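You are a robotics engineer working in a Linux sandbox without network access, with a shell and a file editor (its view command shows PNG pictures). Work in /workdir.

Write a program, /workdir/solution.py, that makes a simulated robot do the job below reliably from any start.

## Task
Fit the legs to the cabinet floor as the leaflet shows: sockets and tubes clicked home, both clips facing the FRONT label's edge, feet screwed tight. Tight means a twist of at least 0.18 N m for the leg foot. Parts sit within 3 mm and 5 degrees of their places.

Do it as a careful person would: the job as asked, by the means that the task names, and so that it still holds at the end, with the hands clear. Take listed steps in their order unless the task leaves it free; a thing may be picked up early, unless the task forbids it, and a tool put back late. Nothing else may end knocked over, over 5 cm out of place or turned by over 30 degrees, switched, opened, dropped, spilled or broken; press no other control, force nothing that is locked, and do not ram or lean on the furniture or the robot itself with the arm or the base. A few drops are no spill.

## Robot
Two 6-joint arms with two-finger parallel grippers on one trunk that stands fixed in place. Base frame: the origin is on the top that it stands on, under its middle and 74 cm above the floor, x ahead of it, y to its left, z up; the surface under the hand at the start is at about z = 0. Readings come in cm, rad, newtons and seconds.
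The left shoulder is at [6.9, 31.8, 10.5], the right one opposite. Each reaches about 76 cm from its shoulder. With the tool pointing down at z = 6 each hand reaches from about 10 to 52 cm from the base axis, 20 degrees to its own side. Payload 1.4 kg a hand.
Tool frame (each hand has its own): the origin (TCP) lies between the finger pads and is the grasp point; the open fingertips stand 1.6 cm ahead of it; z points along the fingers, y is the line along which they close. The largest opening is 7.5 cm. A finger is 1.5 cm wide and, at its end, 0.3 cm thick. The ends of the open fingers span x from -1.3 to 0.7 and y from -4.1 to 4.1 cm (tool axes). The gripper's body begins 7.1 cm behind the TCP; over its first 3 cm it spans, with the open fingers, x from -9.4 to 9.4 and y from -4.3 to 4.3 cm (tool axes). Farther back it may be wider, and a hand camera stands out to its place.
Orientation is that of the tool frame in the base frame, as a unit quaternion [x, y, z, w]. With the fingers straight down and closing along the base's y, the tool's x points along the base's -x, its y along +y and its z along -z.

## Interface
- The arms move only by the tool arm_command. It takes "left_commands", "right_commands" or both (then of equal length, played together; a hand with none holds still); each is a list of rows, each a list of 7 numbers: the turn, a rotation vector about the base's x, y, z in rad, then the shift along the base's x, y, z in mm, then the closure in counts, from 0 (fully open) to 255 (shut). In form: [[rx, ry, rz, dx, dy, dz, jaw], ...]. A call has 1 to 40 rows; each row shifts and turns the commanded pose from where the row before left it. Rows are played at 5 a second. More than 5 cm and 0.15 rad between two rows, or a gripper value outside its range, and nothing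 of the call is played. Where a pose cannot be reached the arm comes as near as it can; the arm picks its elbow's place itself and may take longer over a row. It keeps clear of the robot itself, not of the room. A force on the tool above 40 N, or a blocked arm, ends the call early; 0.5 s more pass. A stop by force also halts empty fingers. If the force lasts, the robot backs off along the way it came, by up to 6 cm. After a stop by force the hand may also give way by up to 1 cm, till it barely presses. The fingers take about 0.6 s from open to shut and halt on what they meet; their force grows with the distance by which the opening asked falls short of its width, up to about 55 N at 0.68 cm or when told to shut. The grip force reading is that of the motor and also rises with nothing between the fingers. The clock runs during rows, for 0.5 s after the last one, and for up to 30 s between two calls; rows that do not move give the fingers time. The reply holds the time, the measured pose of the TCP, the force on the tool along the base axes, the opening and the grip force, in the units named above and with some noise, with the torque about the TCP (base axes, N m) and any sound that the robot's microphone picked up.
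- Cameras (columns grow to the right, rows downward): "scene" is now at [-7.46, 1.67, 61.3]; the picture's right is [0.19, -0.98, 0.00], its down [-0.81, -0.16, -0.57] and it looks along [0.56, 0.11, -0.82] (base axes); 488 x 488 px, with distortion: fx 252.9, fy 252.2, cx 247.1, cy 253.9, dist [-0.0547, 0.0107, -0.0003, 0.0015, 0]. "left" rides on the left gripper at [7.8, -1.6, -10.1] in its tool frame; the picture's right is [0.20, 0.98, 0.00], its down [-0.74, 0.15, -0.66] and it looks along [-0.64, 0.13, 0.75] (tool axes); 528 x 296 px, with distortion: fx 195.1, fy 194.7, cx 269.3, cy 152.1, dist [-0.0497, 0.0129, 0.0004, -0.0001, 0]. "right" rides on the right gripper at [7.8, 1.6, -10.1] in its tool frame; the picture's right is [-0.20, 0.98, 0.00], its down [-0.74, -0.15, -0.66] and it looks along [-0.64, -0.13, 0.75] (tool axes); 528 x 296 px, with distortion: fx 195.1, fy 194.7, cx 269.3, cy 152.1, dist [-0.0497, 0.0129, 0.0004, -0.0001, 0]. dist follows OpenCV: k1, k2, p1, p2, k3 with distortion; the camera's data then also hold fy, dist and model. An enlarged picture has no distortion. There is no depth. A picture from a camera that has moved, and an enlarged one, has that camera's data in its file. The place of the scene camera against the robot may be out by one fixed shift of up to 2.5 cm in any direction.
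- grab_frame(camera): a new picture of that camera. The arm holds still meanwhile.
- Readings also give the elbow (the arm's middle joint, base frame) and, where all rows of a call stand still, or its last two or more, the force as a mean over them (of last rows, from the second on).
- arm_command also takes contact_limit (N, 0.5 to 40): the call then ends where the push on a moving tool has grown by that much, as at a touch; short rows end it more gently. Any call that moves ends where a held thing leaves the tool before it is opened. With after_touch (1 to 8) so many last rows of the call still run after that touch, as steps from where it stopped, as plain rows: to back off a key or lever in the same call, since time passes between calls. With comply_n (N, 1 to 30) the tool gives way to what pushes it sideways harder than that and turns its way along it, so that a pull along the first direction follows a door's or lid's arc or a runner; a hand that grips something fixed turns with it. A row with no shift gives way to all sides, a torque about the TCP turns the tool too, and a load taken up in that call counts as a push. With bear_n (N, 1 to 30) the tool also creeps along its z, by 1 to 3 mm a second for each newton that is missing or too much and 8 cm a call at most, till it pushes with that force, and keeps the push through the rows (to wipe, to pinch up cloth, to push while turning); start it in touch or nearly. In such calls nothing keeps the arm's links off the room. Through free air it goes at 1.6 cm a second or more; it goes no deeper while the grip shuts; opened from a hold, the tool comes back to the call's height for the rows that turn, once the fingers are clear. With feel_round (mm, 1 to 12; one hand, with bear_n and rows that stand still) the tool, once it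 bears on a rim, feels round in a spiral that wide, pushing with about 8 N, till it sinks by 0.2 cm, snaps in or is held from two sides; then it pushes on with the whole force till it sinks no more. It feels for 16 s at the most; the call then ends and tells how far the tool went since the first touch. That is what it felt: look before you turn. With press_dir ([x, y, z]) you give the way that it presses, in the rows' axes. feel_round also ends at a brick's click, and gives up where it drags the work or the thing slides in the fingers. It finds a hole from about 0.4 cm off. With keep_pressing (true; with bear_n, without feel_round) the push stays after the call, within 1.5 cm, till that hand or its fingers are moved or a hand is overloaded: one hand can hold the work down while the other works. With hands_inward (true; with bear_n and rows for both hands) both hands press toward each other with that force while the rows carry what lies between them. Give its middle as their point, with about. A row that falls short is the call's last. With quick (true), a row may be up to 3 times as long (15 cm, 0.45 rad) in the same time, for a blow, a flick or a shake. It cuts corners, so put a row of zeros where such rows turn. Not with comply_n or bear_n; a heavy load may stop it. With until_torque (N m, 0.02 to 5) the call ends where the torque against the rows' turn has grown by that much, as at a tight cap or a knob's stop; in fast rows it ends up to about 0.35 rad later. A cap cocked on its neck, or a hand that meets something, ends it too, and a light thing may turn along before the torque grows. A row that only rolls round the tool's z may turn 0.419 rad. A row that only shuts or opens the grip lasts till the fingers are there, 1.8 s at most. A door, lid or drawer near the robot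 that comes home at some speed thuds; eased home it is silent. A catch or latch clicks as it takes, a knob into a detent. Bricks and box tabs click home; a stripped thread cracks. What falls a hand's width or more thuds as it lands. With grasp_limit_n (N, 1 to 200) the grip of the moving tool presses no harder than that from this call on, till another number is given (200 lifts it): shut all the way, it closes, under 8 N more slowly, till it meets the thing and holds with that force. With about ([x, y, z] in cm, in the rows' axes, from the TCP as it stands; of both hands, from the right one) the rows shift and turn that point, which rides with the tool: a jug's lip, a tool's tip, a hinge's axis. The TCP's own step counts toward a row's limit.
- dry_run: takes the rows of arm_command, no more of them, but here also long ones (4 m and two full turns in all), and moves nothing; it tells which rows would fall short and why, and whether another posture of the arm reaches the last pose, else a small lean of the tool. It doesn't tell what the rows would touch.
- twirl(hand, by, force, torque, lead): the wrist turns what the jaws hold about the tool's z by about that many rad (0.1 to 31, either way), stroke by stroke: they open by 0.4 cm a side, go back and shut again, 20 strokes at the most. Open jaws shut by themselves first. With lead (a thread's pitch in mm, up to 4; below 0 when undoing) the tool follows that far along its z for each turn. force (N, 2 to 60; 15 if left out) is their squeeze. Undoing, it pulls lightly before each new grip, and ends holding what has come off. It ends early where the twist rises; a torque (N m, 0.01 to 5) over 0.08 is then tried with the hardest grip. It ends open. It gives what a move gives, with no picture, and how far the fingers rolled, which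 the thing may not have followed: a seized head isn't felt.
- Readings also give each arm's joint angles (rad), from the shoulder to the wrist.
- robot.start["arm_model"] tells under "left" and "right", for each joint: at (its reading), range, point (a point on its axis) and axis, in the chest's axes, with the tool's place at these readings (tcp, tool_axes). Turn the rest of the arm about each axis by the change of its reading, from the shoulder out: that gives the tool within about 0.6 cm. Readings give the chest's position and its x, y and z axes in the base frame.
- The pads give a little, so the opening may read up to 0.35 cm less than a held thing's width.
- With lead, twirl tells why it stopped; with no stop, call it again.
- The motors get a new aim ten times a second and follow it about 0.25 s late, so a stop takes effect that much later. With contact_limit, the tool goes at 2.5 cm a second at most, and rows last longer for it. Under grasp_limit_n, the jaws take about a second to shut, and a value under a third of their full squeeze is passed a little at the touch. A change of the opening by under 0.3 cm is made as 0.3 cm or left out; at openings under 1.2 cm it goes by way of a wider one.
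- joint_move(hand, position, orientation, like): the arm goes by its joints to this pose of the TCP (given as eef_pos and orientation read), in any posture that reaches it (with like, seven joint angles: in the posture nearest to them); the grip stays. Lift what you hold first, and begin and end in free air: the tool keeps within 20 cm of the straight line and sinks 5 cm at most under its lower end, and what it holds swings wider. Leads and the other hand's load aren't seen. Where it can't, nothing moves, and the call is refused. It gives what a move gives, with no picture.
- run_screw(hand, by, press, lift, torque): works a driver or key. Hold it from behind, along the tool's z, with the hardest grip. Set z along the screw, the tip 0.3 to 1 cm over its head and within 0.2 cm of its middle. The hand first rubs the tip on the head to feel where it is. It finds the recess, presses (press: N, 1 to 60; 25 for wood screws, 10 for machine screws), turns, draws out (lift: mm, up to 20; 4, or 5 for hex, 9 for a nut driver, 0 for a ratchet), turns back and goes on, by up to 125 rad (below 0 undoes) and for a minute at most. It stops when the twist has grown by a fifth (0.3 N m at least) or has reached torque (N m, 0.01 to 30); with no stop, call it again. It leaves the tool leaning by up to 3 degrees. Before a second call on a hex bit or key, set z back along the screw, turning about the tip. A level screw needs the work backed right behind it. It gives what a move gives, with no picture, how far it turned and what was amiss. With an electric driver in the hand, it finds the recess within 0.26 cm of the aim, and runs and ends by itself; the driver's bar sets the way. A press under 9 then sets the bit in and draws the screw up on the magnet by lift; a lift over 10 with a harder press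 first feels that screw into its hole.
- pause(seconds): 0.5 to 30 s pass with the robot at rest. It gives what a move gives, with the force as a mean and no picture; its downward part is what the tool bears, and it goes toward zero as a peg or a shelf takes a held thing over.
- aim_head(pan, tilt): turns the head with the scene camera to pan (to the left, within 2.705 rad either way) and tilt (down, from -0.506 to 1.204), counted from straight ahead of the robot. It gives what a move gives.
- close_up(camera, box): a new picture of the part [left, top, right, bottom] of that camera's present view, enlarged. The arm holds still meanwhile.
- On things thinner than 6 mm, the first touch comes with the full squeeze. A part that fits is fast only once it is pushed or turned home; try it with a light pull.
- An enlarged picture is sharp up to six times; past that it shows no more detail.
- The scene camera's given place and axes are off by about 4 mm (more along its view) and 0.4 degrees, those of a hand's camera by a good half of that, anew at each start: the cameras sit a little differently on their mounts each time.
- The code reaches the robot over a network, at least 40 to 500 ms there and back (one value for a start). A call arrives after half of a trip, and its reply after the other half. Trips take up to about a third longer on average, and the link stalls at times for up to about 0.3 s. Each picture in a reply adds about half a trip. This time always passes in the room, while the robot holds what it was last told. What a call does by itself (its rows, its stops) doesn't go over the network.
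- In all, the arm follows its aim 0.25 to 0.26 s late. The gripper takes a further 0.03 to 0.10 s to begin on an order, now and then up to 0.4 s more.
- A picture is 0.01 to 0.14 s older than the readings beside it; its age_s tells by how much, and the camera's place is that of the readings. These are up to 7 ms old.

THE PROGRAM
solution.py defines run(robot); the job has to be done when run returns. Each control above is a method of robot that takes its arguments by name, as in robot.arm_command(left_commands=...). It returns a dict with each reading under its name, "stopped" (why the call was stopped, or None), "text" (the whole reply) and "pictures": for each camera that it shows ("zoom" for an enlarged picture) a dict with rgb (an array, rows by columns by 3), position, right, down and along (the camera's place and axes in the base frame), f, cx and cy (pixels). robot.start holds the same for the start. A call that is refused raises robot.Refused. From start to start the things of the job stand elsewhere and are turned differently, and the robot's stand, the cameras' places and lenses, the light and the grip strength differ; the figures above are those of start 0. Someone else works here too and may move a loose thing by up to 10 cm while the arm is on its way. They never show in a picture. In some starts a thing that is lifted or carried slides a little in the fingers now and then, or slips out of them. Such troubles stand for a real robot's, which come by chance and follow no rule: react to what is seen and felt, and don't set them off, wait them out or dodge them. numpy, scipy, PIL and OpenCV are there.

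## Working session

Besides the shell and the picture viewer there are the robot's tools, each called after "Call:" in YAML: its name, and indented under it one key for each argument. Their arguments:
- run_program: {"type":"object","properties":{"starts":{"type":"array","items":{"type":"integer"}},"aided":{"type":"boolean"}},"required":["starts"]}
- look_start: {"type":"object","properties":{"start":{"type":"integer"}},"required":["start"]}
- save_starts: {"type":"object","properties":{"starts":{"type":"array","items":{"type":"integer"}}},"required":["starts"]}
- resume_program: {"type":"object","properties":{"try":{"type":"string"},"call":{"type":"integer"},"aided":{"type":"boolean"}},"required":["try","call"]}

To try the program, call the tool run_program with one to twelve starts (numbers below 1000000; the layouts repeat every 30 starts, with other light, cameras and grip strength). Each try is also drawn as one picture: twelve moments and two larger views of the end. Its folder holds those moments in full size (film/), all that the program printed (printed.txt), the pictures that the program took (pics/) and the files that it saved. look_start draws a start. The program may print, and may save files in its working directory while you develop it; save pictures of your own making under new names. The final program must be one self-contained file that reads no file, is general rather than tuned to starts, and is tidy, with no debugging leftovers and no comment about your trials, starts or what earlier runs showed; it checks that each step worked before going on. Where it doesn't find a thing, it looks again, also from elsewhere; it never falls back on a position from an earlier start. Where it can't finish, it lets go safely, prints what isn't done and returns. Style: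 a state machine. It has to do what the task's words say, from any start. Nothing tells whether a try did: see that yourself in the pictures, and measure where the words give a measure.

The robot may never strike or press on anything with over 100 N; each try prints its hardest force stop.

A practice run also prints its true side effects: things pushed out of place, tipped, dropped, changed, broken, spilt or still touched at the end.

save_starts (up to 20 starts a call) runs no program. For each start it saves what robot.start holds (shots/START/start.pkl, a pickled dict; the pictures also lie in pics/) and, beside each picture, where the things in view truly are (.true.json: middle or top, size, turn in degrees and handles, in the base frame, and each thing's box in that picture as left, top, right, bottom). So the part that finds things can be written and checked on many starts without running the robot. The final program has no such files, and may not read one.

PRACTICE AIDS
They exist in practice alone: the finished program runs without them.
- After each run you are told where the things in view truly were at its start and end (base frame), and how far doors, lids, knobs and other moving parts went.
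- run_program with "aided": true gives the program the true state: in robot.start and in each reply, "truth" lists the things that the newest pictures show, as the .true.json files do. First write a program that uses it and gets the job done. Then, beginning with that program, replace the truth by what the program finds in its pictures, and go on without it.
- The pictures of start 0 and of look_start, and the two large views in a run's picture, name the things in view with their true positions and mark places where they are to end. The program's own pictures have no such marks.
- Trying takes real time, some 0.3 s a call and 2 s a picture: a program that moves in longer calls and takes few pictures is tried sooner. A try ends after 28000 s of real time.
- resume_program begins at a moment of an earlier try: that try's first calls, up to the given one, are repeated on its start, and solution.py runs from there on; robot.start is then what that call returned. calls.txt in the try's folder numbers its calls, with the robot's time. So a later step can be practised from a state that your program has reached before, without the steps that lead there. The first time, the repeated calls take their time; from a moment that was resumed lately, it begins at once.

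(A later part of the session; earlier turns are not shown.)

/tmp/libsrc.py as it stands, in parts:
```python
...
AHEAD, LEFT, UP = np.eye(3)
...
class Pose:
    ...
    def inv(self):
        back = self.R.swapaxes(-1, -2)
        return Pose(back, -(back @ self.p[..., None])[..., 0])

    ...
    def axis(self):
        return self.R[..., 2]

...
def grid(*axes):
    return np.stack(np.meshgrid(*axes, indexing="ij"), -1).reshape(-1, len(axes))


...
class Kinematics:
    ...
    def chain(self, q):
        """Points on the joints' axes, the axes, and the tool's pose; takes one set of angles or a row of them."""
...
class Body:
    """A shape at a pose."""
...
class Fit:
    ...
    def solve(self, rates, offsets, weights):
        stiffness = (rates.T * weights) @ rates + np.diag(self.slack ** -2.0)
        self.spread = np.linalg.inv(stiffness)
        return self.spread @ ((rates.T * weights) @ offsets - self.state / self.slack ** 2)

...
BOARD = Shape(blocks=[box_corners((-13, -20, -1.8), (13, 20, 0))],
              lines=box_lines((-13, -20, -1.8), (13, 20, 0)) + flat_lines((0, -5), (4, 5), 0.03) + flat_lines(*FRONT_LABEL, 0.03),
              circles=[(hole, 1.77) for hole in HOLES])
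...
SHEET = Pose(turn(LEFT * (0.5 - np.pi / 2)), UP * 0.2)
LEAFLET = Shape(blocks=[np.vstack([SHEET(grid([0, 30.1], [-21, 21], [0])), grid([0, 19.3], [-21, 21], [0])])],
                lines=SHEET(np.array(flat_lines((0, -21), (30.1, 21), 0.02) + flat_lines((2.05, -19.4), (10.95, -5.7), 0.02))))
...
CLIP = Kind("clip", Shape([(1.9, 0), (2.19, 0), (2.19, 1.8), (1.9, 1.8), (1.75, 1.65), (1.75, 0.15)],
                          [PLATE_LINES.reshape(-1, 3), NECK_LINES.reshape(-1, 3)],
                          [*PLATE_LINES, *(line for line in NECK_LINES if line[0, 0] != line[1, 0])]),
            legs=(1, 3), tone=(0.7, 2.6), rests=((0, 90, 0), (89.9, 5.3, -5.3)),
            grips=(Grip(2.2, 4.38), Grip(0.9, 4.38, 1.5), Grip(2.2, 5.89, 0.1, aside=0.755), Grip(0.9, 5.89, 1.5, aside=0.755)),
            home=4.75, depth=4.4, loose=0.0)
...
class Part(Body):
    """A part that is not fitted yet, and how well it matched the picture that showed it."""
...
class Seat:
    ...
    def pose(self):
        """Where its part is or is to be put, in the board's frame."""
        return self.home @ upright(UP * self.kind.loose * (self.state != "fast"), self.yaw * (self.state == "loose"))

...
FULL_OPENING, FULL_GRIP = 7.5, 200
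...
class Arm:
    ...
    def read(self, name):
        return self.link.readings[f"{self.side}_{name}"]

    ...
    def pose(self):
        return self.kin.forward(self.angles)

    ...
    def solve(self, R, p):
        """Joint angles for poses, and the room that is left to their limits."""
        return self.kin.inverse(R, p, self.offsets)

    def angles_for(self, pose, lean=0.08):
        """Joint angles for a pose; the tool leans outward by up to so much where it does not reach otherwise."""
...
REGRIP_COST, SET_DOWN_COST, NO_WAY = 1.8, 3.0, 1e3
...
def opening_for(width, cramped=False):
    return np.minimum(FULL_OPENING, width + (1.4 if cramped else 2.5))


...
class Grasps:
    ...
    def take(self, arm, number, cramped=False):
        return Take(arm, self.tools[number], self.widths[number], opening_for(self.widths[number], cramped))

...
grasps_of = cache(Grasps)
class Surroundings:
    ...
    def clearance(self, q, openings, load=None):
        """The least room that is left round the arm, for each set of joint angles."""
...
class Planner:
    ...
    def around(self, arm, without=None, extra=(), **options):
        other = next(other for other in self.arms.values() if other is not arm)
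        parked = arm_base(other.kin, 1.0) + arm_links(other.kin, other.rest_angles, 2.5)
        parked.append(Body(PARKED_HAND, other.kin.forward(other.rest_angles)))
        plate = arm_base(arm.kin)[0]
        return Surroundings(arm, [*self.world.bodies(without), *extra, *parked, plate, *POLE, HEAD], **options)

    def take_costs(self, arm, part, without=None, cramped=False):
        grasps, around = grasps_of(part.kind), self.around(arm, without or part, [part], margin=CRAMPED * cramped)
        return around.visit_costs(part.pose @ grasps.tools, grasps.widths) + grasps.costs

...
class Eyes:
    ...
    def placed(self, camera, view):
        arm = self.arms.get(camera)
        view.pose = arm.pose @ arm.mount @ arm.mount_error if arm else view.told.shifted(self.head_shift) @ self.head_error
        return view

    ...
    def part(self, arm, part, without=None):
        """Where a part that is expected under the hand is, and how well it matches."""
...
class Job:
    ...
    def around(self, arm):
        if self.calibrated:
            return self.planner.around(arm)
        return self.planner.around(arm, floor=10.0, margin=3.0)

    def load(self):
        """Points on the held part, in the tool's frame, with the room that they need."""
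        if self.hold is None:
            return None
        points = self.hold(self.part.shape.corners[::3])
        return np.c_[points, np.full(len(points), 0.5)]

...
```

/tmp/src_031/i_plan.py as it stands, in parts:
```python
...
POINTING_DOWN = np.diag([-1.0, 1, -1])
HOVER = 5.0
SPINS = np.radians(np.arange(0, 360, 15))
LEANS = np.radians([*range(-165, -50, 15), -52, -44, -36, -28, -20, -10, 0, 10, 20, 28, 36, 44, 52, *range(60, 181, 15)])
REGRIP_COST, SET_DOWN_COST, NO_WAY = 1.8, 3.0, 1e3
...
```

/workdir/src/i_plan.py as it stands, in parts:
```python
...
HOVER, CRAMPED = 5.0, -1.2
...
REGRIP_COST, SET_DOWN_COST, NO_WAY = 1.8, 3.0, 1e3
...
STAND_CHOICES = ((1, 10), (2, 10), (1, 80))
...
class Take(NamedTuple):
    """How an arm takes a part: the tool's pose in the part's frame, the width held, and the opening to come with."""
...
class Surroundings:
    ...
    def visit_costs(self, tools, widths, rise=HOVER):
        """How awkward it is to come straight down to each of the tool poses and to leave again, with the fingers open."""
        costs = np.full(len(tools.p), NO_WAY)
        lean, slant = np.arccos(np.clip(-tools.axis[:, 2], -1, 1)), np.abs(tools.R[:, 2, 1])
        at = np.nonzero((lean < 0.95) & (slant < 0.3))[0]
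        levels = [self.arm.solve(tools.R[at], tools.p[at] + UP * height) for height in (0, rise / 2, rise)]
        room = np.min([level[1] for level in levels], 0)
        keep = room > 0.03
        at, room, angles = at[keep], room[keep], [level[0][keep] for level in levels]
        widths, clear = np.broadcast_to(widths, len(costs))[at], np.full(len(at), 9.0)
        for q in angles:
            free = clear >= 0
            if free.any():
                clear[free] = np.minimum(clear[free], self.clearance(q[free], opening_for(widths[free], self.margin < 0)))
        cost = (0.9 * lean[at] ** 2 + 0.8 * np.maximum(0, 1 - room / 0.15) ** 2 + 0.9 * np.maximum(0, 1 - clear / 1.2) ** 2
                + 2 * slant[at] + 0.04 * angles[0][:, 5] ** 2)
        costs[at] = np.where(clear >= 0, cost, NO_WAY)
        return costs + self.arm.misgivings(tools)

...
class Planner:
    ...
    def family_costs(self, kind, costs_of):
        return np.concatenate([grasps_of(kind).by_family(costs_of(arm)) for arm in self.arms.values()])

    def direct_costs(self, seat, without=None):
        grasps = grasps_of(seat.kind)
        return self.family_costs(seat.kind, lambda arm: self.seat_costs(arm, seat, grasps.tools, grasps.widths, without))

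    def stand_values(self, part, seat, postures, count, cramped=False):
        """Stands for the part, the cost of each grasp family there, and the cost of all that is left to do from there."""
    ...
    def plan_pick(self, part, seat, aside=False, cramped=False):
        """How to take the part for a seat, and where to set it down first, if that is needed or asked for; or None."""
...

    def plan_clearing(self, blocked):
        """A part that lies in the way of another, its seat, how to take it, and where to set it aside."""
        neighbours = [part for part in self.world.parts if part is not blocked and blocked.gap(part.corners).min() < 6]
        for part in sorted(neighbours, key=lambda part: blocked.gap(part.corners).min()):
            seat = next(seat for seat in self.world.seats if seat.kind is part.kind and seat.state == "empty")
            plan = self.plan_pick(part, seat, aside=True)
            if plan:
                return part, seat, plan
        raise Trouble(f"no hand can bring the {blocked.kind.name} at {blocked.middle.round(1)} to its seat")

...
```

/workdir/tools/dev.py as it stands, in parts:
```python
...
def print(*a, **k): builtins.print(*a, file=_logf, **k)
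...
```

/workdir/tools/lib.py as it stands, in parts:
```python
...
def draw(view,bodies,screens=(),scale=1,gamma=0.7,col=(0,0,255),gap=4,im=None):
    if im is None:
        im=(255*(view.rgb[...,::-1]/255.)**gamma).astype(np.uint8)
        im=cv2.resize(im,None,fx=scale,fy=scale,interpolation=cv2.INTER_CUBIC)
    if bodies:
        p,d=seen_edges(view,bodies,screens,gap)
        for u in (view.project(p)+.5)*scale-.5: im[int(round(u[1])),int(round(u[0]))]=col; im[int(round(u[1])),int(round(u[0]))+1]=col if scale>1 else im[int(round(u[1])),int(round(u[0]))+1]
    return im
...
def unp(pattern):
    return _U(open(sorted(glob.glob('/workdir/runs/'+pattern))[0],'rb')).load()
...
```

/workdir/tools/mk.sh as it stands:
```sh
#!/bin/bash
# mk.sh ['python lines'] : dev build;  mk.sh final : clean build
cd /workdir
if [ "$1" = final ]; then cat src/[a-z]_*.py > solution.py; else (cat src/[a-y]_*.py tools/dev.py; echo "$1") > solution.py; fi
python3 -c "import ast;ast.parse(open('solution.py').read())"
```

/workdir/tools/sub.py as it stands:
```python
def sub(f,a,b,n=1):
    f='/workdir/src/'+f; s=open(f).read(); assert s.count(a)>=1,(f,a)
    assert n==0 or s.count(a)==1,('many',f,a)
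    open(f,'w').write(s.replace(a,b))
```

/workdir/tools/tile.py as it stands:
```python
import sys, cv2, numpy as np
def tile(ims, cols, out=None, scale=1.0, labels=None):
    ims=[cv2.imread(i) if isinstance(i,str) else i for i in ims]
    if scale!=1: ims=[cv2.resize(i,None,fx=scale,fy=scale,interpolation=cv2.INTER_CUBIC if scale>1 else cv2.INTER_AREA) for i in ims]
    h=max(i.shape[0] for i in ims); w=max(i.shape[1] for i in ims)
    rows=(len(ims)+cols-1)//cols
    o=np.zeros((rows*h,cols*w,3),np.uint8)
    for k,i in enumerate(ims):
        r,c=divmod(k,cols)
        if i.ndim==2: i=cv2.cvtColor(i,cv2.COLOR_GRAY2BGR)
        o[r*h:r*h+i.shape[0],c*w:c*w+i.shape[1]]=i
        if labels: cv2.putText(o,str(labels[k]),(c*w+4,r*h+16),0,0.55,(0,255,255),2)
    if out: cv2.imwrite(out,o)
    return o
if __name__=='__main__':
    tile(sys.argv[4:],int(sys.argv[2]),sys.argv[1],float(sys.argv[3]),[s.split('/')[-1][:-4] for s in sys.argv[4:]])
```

```bash
cd /workdir && ls runs/036_start19/pics | grep -E '^44[0-9]|^43[5-9]'; python3 - <<'E'
import json,glob
for fn in glob.glob('/workdir/shots/19/pics/*.true.json'):
    for t in json.load(open(fn))['things']:
        if not any(k in t['name'] for k in('socket','tube','foot')): print(fn[-22:],{k:t[k] for k in t if k!='box'})
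E
```

```text
435_zoom.json
435_zoom.png
436_right.json
436_right.png
437_zoom.json
437_zoom.png
cs/000_scene.true.json {'name': 'cabinet floor', 'centre': [32.0, -19.0, 1.1], 'size': [40.0, 26.0, 1.8], 'yaw': -90.0, 'tilt': 0, 'foot_top_z': [0.2, 2.0]}
cs/000_scene.true.json {'name': 'toe kick clip', 'centre': [45.0, 8.8, 0.9], 'size': [5.2, 5.9, 1.8], 'yaw': -53.0, 'tilt': 0, 'foot_top_z': [0.0, 1.8]}
cs/000_scene.true.json {'name': 'toe kick clip', 'centre': [57.7, 9.3, 0.9], 'size': [5.2, 5.9, 1.8], 'yaw': -18.0, 'tilt': 0, 'foot_top_z': [0.0, 1.8]}
cs/000_right.true.json {'name': 'cabinet floor', 'centre': [32.0, -19.0, 1.1], 'size': [40.0, 26.0, 1.8], 'yaw': -90.0, 'tilt': 0, 'foot_top_z': [0.2, 2.0]}
cs/000_right.true.json {'name': 'toe kick clip', 'centre': [45.0, 8.8, 0.9], 'size': [5.2, 5.9, 1.8], 'yaw': -53.0, 'tilt': 0, 'foot_top_z': [0.0, 1.8]}
cs/000_right.true.json {'name': 'toe kick clip', 'centre': [57.7, 9.3, 0.9], 'size': [5.2, 5.9, 1.8], 'yaw': -18.0, 'tilt': 0, 'foot_top_z': [0.0, 1.8]}
ics/000_left.true.json {'name': 'cabinet floor', 'centre': [32.0, -19.0, 1.1], 'size': [40.0, 26.0, 1.8], 'yaw': -90.0, 'tilt': 0, 'foot_top_z': [0.2, 2.0]}
ics/000_left.true.json {'name': 'toe kick clip', 'centre': [45.0, 8.8, 0.9], 'size': [5.2, 5.9, 1.8], 'yaw': -53.0, 'tilt': 0, 'foot_top_z': [0.0, 1.8]}
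ics/000_left.true.json {'name': 'toe kick clip', 'centre': [57.7, 9.3, 0.9], 'size': [5.2, 5.9, 1.8], 'yaw': -18.0, 'tilt': 0, 'foot_top_z': [0.0, 1.8]}
```

View /workdir/runs/036_start19/film/08_783s.png

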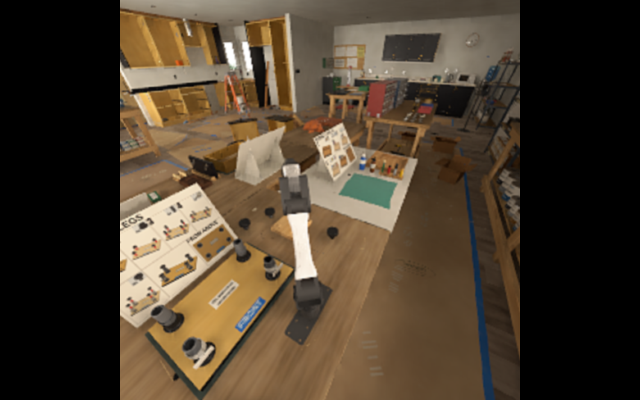

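```bash
cd /workdir/tools && cat > t24.py <<'E'
from lib import *
import glob
name,job=unp('036_start19/s0439.pkl'); W=job.world
f=sorted(glob.glob('../runs/036_start19/stock*.pkl'))[-1]; _,j2=unp(f[8:])
ims=[draw(j2.eyes.placed('scene',j2.wides[k]),[Body(LEAFLET,W.leaflet),Body(BOARD,W.board)],scale=1.5) for k in (0,1)]
cv2.imwrite('/tmp/a.png',np.hstack(ims))
E
python3 t24.py; grep -h 'leaflet' ../runs/036_start*/log.txt | awk '{print $0}' | cut -c1-100 | uniq | head -70 | awk 'NR%3==1'
```

```text
     board [ 32.89 -18.41   2.  ] 0.019 leaflet [ 52.46 -18.03  -0.  ] holder [ 36.08 -57.84   2.2 ]
      truth [('floor', 32.0, -19.0, 1.1, 0), ('clip', 47.8, 11.3, 0.9, 0), ('clip', 56.3, 18.6, 0.9,
     board [32.25 -9.2   2.  ] -0.008 leaflet [50.64 -9.18  0.  ] holder [ 34.56 -48.6    2.2 ]
     board [ 31.41 -18.56   2.  ] 0.002 leaflet [ 48.75 -17.61   0.  ] holder [ 34.04 -57.97   2.2 ]
     board [ 31.33 -18.6    2.  ] 0.001 leaflet [ 48.75 -17.6    0.  ] holder [ 33.99 -57.95   2.2 ]
     board [ 31.92 -19.1    2.  ] -0.01 leaflet [ 49.8  -20.11   0.  ] holder [ 34.1  -58.52   2.2 ]
     board [ 31.76 -19.13   2.  ] -0.008 leaflet [ 49.79 -20.12   0.  ] holder [ 34.09 -58.53   2.2 
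     board [ 31.78 -19.12   2.  ] -0.008 leaflet [ 50.   -20.19   0.  ] holder [ 34.12 -58.54   2.2 
     board [ 31.76 -19.13   2.  ] -0.008 leaflet [ 50.   -20.16   0.  ] holder [ 34.11 -58.53   2.2 
     board [ 31.77 -19.12   2.  ] -0.008 leaflet [ 50.38 -20.26   0.  ] holder [ 34.12 -58.54   2.2 
     board [ 31.78 -19.11   2.  ] -0.009 leaflet [ 50.39 -20.28  -0.  ] holder [ 34.12 -58.52   2.2 
     board [ 31.78 -19.12   2.  ] -0.009 leaflet [ 50.36 -20.29   0.  ] holder [ 34.11 -58.53   2.2 
     board [ 31.78 -19.11   2.  ] -0.008 leaflet [ 50.37 -20.26   0.  ] holder [ 34.11 -58.54   2.2 
     board [ 31.78 -19.11   2.  ] -0.009 leaflet [ 50.37 -20.27   0.  ] holder [ 34.12 -58.55   2.2 
     board [ 32.64 -18.82   2.  ] 0.0 leaflet [ 49.94 -17.65  -0.  ] holder [ 35.19 -58.32   2.2 ]
      truth [('floor', 27.0, -19.0, 1.1, 0), ('clip', 18.8, -4.5, 7.7, 0), ('clip', 18.7, -33.5, 7.7
     board [ 32.61 -14.5    2.  ] -0.021 leaflet [ 50.09 -13.39   0.  ] holder [ 31.72 -54.24   2.2 
```

View /tmp/a.png

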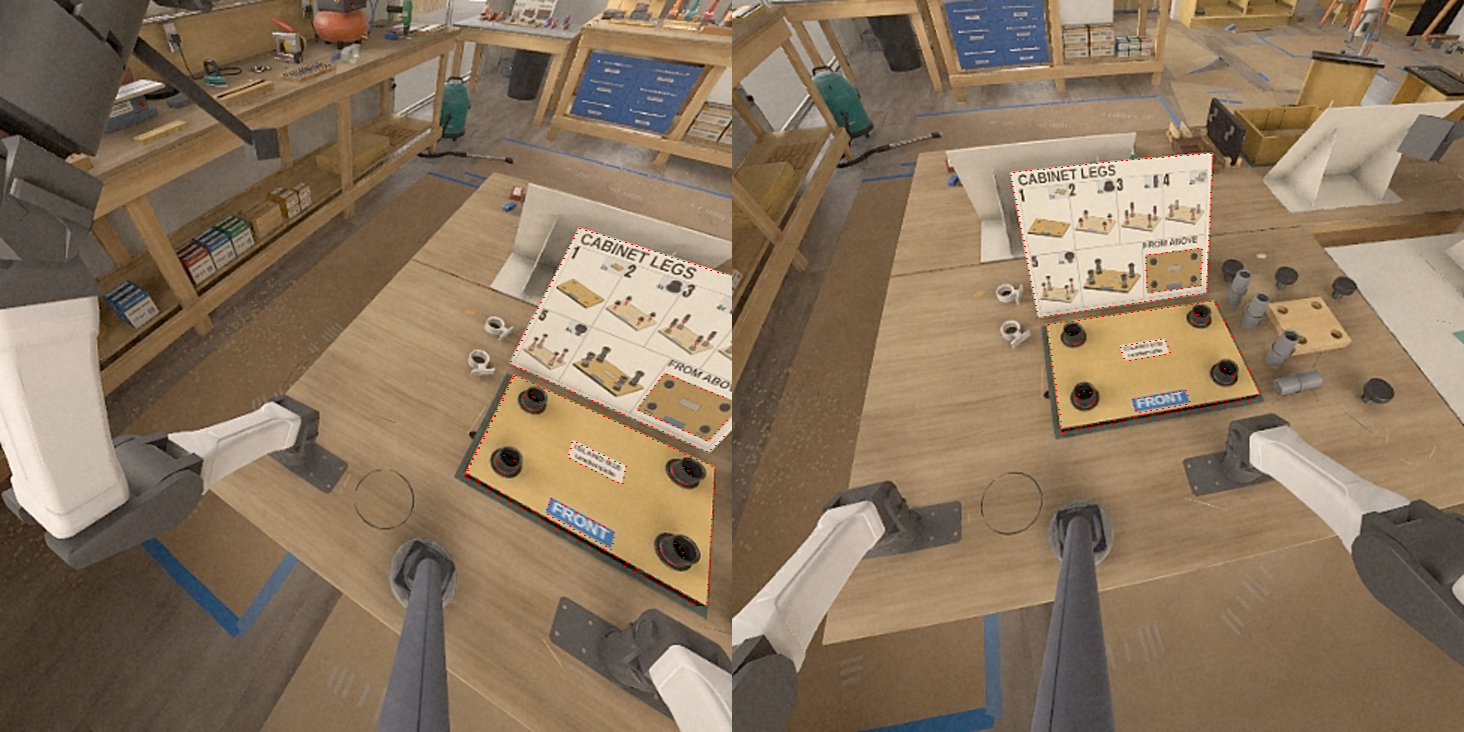

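```bash
cd /workdir/tools && cat > t24.py <<'E'
from lib import *
name,job=unp('036_start19/s0439.pkl'); W=job.world; a=job.take.arm; T=job.part.pose@job.take.tool; q=a.angles_for(T)
print(job.take.opening, job.take.width)
pts,ax,tool=a.kin.chain(q)
S=(W.leaflet@SHEET)(grid(np.arange(0,30.2,.3),np.arange(-21,21.1,.3),[0]))
for nm,(p0,p1) in dict(fore=(pts[2],pts[3]),link=(pts[3],pts[4]),wrist=(pts[4]-3*tool.axis,pts[4]+10*tool.axis)).items():
    for s in np.linspace(0,1,6):
        p=p0+s*(p1-p0); d=S-p; k=np.argmin((d*d).sum(1)); print(nm,s.round(1),np.linalg.norm(d[k]).round(1),'in tool',(d[k]@tool.R).round(1))
print(tool.inv()(S)[np.argsort(np.linalg.norm(tool.inv()(S)-[-4.4,0,-12],axis=1))[0]])
for m in (0,-1.2): print(job.planner.around(a,job.part,margin=m).clearance(q[None],job.take.opening))
E
python3 t24.py; grep -c leant ../runs/0[23]*/log.txt | grep -v ':0'; grep -h 'hardest\|leant\|side' ../runs/036_start19/printed.txt | head
```

```text
5.779999999999999 4.38
fore 0.0 35.8 in tool [ -5.1 -27.4  22.5]
fore 0.2 31.1 in tool [ -4.6 -23.8  19.6]
fore 0.4 26.5 in tool [ -3.9 -20.2  16.7]
fore 0.6 21.8 in tool [ -3.2 -16.5  13.9]
fore 0.8 17.1 in tool [ -2.5 -12.9  11. ]
fore 1.0 12.4 in tool [-2.  -9.3  8. ]
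link 0.0 12.4 in tool [-2.  -9.3  8. ]
link 0.2 11.3 in tool [-1.8 -8.6  7.1]
link 0.4 10.2 in tool [-1.5 -7.9  6.2]
link 0.6 9.1 in tool [-1.  -7.2  5.5]
link 0.8 8.0 in tool [-0.7 -6.6  4.6]
link 1.0 7.0 in tool [-0.5 -5.9  3.7]
wrist 0.0 8.8 in tool [-1.7 -6.2  6. ]
wrist 0.2 7.2 in tool [-0.7 -5.9  4. ]
wrist 0.4 6.0 in tool [ 0.3 -5.7  1.9]
wrist 0.6 5.6 in tool [ 1.4 -5.4 -0.1]
wrist 0.8 6.1 in tool [ 2.4 -5.2 -2.2]
wrist 1.0 7.3 in tool [ 3.4 -4.9 -4.2]
[ -3.04   -5.435 -11.959]
[-0.946]
[0.254]
../runs/036_start19/log.txt:1
```

```bash
cd /workdir/tools && python3 - <<'E'
import cv2,numpy as np
a=cv2.imread('../runs/036_start19/f064_part.png'); print(a.shape)
import glob
print(sorted(glob.glob('../runs/036_start19/pics/*.png'))[-8:])
E
```

```text
(296, 528, 3)
['../runs/036_start19/pics/780_zoom.png', '../runs/036_start19/pics/781_zoom.png', '../runs/036_start19/pics/784_scene.png', '../runs/036_start19/pics/785_zoom.png', '../runs/036_start19/pics/786_zoom.png', '../runs/036_start19/pics/787_zoom.png', '../runs/036_start19/pics/788_zoom.png', '../runs/036_start19/pics/789_zoom.png']
```

```bash
cd /workdir/tools && cat > t24.py <<'E'
from lib import *
name,job=unp('036_start19/s0439.pkl'); W=job.world; a=job.take.arm; P=job.planner; part=job.part
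G=grasps_of(CLIP); c=P.take_costs(a,part,cramped=True); T=part.pose@G.tools
S=P.around(a,part,[part],margin=-1.2)
for k in np.nonzero(c<NO_WAY)[0]:
    q,room=a.solve(T.R[k],T.p[k]); q2,room2=a.solve(T.R[k],T.p[k]+UP*5)
    print(k,c[k].round(2),G.widths[k],T.axis[k].round(2),'room',room.round(2),room2.round(2),'clear',S.clearance(q[None],opening_for(G.widths[k],True)).round(2),q.round(2))
E
python3 t24.py
```

```text
126 1.1 4.38 [ 0.52  0.27 -0.81] room 0.21 0.09 clear [0.25] [-0.45  0.92  0.95  0.86 -0.49 -0.82]
137 1.15 4.38 [ 0.15 -0.68 -0.72] room 0.22 0.12 clear [0.31] [-0.23  0.92  0.98  0.85  0.68  0.99]
425 1.27 5.89 [ 0.66 -0.21 -0.72] room 0.49 0.43 clear [0.23] [-0.39  0.65  1.52  0.2  -0.05 -0.06]
```

```bash
cd /workdir/tools && grep -n 'cramped\|CRAMPED' ../src/*.py | cut -c1-190
```

```text
../src/i_plan.py:5:HOVER, CRAMPED = 5.0, -1.2
../src/i_plan.py:36:def opening_for(width, cramped=False):
../src/i_plan.py:37:    return np.minimum(FULL_OPENING, width + (1.4 if cramped else 2.5))
../src/i_plan.py:74:    def take(self, arm, number, cramped=False):
../src/i_plan.py:75:        return Take(arm, self.tools[number], self.widths[number], opening_for(self.widths[number], cramped))
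../src/i_plan.py:87:    """What one arm has to keep clear of. A margin below 0 lets it work in cramped places."""
../src/i_plan.py:198:    def take_costs(self, arm, part, without=None, cramped=False):
../src/i_plan.py:199:        grasps, around = grasps_of(part.kind), self.around(arm, without or part, [part], margin=CRAMPED * cramped)
../src/i_plan.py:210:            costs[at] += NO_WAY * (self.around(arm, without, margin=CRAMPED).clearance(q, shut) < 0)
../src/i_plan.py:239:    def stand_values(self, part, seat, postures, count, cramped=False):
../src/i_plan.py:242:        costs = np.array([self.family_costs(part.kind, lambda arm: self.take_costs(arm, Part(part.kind, pose), part, cramped))
../src/i_plan.py:262:    def plan_pick(self, part, seat, aside=False, cramped=False):
../src/i_plan.py:265:        take = {arm: self.take_costs(arm, part, cramped=cramped) for arm in self.arms.values()}
../src/i_plan.py:271:                stands, costs, values = self.stand_values(part, seat, *choice, cramped)
../src/i_plan.py:277:            return None if cramped else self.plan_pick(part, seat, aside, True)
../src/i_plan.py:280:        return grasps.take(arm, np.argmin(take[arm] + NO_WAY * (grasps.families != family)), cramped), stand
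../src/i_plan.py:298:            roomy, cramped = (self.around(arm, margin=margin).visit_costs(stand @ tools, width) for margin in (0, CRAMPED))
../src/i_plan.py:299:            pose, costs = stand, np.minimum(roomy, cramped + REGRIP_COST)
```

```bash
cd /workdir/tools && cat > _e.py <<'E'
from sub import sub
f='i_plan.py'
sub(f,'HOVER, CRAMPED = 5.0, -1.2\n','HOVER = 5.0\nMARGINS = (0.0, -0.6, -1.2)\n')
sub(f,'''def opening_for(width, cramped=False):
    return np.minimum(FULL_OPENING, width + (1.4 if cramped else 2.5))''','''def opening_for(width, margin=0.0):
    return np.minimum(FULL_OPENING, width + 2.5 + 0.9 * margin)''')
sub(f,'''    def take(self, arm, number, cramped=False):
        return Take(arm, self.tools[number], self.widths[number], opening_for(self.widths[number], cramped))''','''    def take(self, arm, number, margin=0.0):
        return Take(arm, self.tools[number], self.widths[number], opening_for(self.widths[number], margin))''')
sub(f,'opening_for(widths[free], self.margin < 0)','opening_for(widths[free], self.margin)')
sub(f,'''without=None, cramped=False):
        grasps, around = grasps_of(part.kind), self.around(arm, without or part, [part], margin=CRAMPED * cramped)''','''without=None, margin=0.0):
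        grasps, around = grasps_of(part.kind), self.around(arm, without or part, [part], margin=margin)''')
sub(f,'margin=CRAMPED).clearance(q, shut)','margin=MARGINS[-1]).clearance(q, shut)')
sub(f,'postures, count, cramped=False):','postures, count, margin=0.0):')
sub(f,'Part(part.kind, pose), part, cramped))','Part(part.kind, pose), part, margin))')
s=open('../src/i_plan.py').read()
a=s.index('    def plan_pick('); b=s.index('    def plan_clearing(')
s=s[:a]+'''    def plan_pick(self, part, seat, aside=False):
        """How to take the part for a seat, and where to set it down first, if that is needed or asked for; or None."""
        return next(filter(None, (self.plan_pick_with(margin, part, seat, aside) for margin in MARGINS)), None)

    def plan_pick_with(self, margin, part, seat, aside):
        grasps = grasps_of(part.kind)
        take = {arm: self.take_costs(arm, part, margin=margin) for arm in self.arms.values()}
        first = self.family_costs(part.kind, take.get)
        total, stand = first + self.direct_costs(seat, part) + NO_WAY * aside, None
        for choice in STAND_CHOICES:
            good_enough = SET_DOWN_COST + 1.5 + first.min() if choice is STAND_CHOICES[0] else NO_WAY
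            if first.min() < NO_WAY and total.min() > good_enough:
                stands, costs, values = self.stand_values(part, seat, *choice, margin)
                by_way = first + costs + values[:, None]
                if by_way.min(initial=NO_WAY) < total.min():
                    best = np.argmin(by_way.min(1))
                    total, stand = by_way[best], stands[best]
        if total.min() >= NO_WAY:
            return None
        number, family = divmod(np.argmin(total), len(total) // 2)
        arm = list(self.arms.values())[number]
        return grasps.take(arm, np.argmin(take[arm] + NO_WAY * (grasps.families != family)), margin), stand

'''+s[b:]
open('../src/i_plan.py','w').write(s)
sub(f,'''            roomy, cramped = (self.around(arm, margin=margin).visit_costs(stand @ tools, width) for margin in (0, CRAMPED))
            pose, costs = stand, np.minimum(roomy, cramped + REGRIP_COST)
''','''            by_margin = [self.around(arm, margin=margin).visit_costs(stand @ tools, width) - 2 * margin for margin in MARGINS]
            pose, costs = stand, np.min(by_margin, 0)
''')
E
python3 _e.py; cat > t24.py <<'E'
from lib import *
name,job=unp('036_start19/s0439.pkl'); W=job.world; a=job.take.arm; P=job.planner; part=job.part
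G=grasps_of(CLIP); T=part.pose@G.tools
for m in MARGINS:
  c=P.take_costs(a,part,margin=m);S=P.around(a,part,[part],margin=m)
  for k in np.nonzero(c<NO_WAY)[0]:
    q,room=a.solve(T.R[k],T.p[k])
    print(m,k,c[k].round(2),G.widths[k],T.axis[k].round(2),'clear',S.clearance(q[None],opening_for(G.widths[k],m)).round(2),q.round(2))
tk,st=P.plan_pick(part,job.seat); print(tk.opening,(part.pose@tk.tool).axis,st and st.p)
E
python3 t24.py
```

```text
-0.6 137 1.32 4.38 [ 0.15 -0.68 -0.72] clear [0.17] [-0.23  0.92  0.98  0.85  0.68  0.99]
-1.2 126 1.1 4.38 [ 0.52  0.27 -0.81] clear [0.25] [-0.45  0.92  0.95  0.86 -0.49 -0.82]
-1.2 137 1.16 4.38 [ 0.15 -0.68 -0.72] clear [0.31] [-0.23  0.92  0.98  0.85  0.68  0.99]
-1.2 425 1.29 5.89 [ 0.66 -0.21 -0.72] clear [0.22] [-0.39  0.65  1.52  0.2  -0.05 -0.06]
6.34 [ 0.146 -0.679 -0.719] [ 30. -18.   2.]
```

```bash
cd /workdir && tools/mk.sh ""
```

```text
(no output)
```

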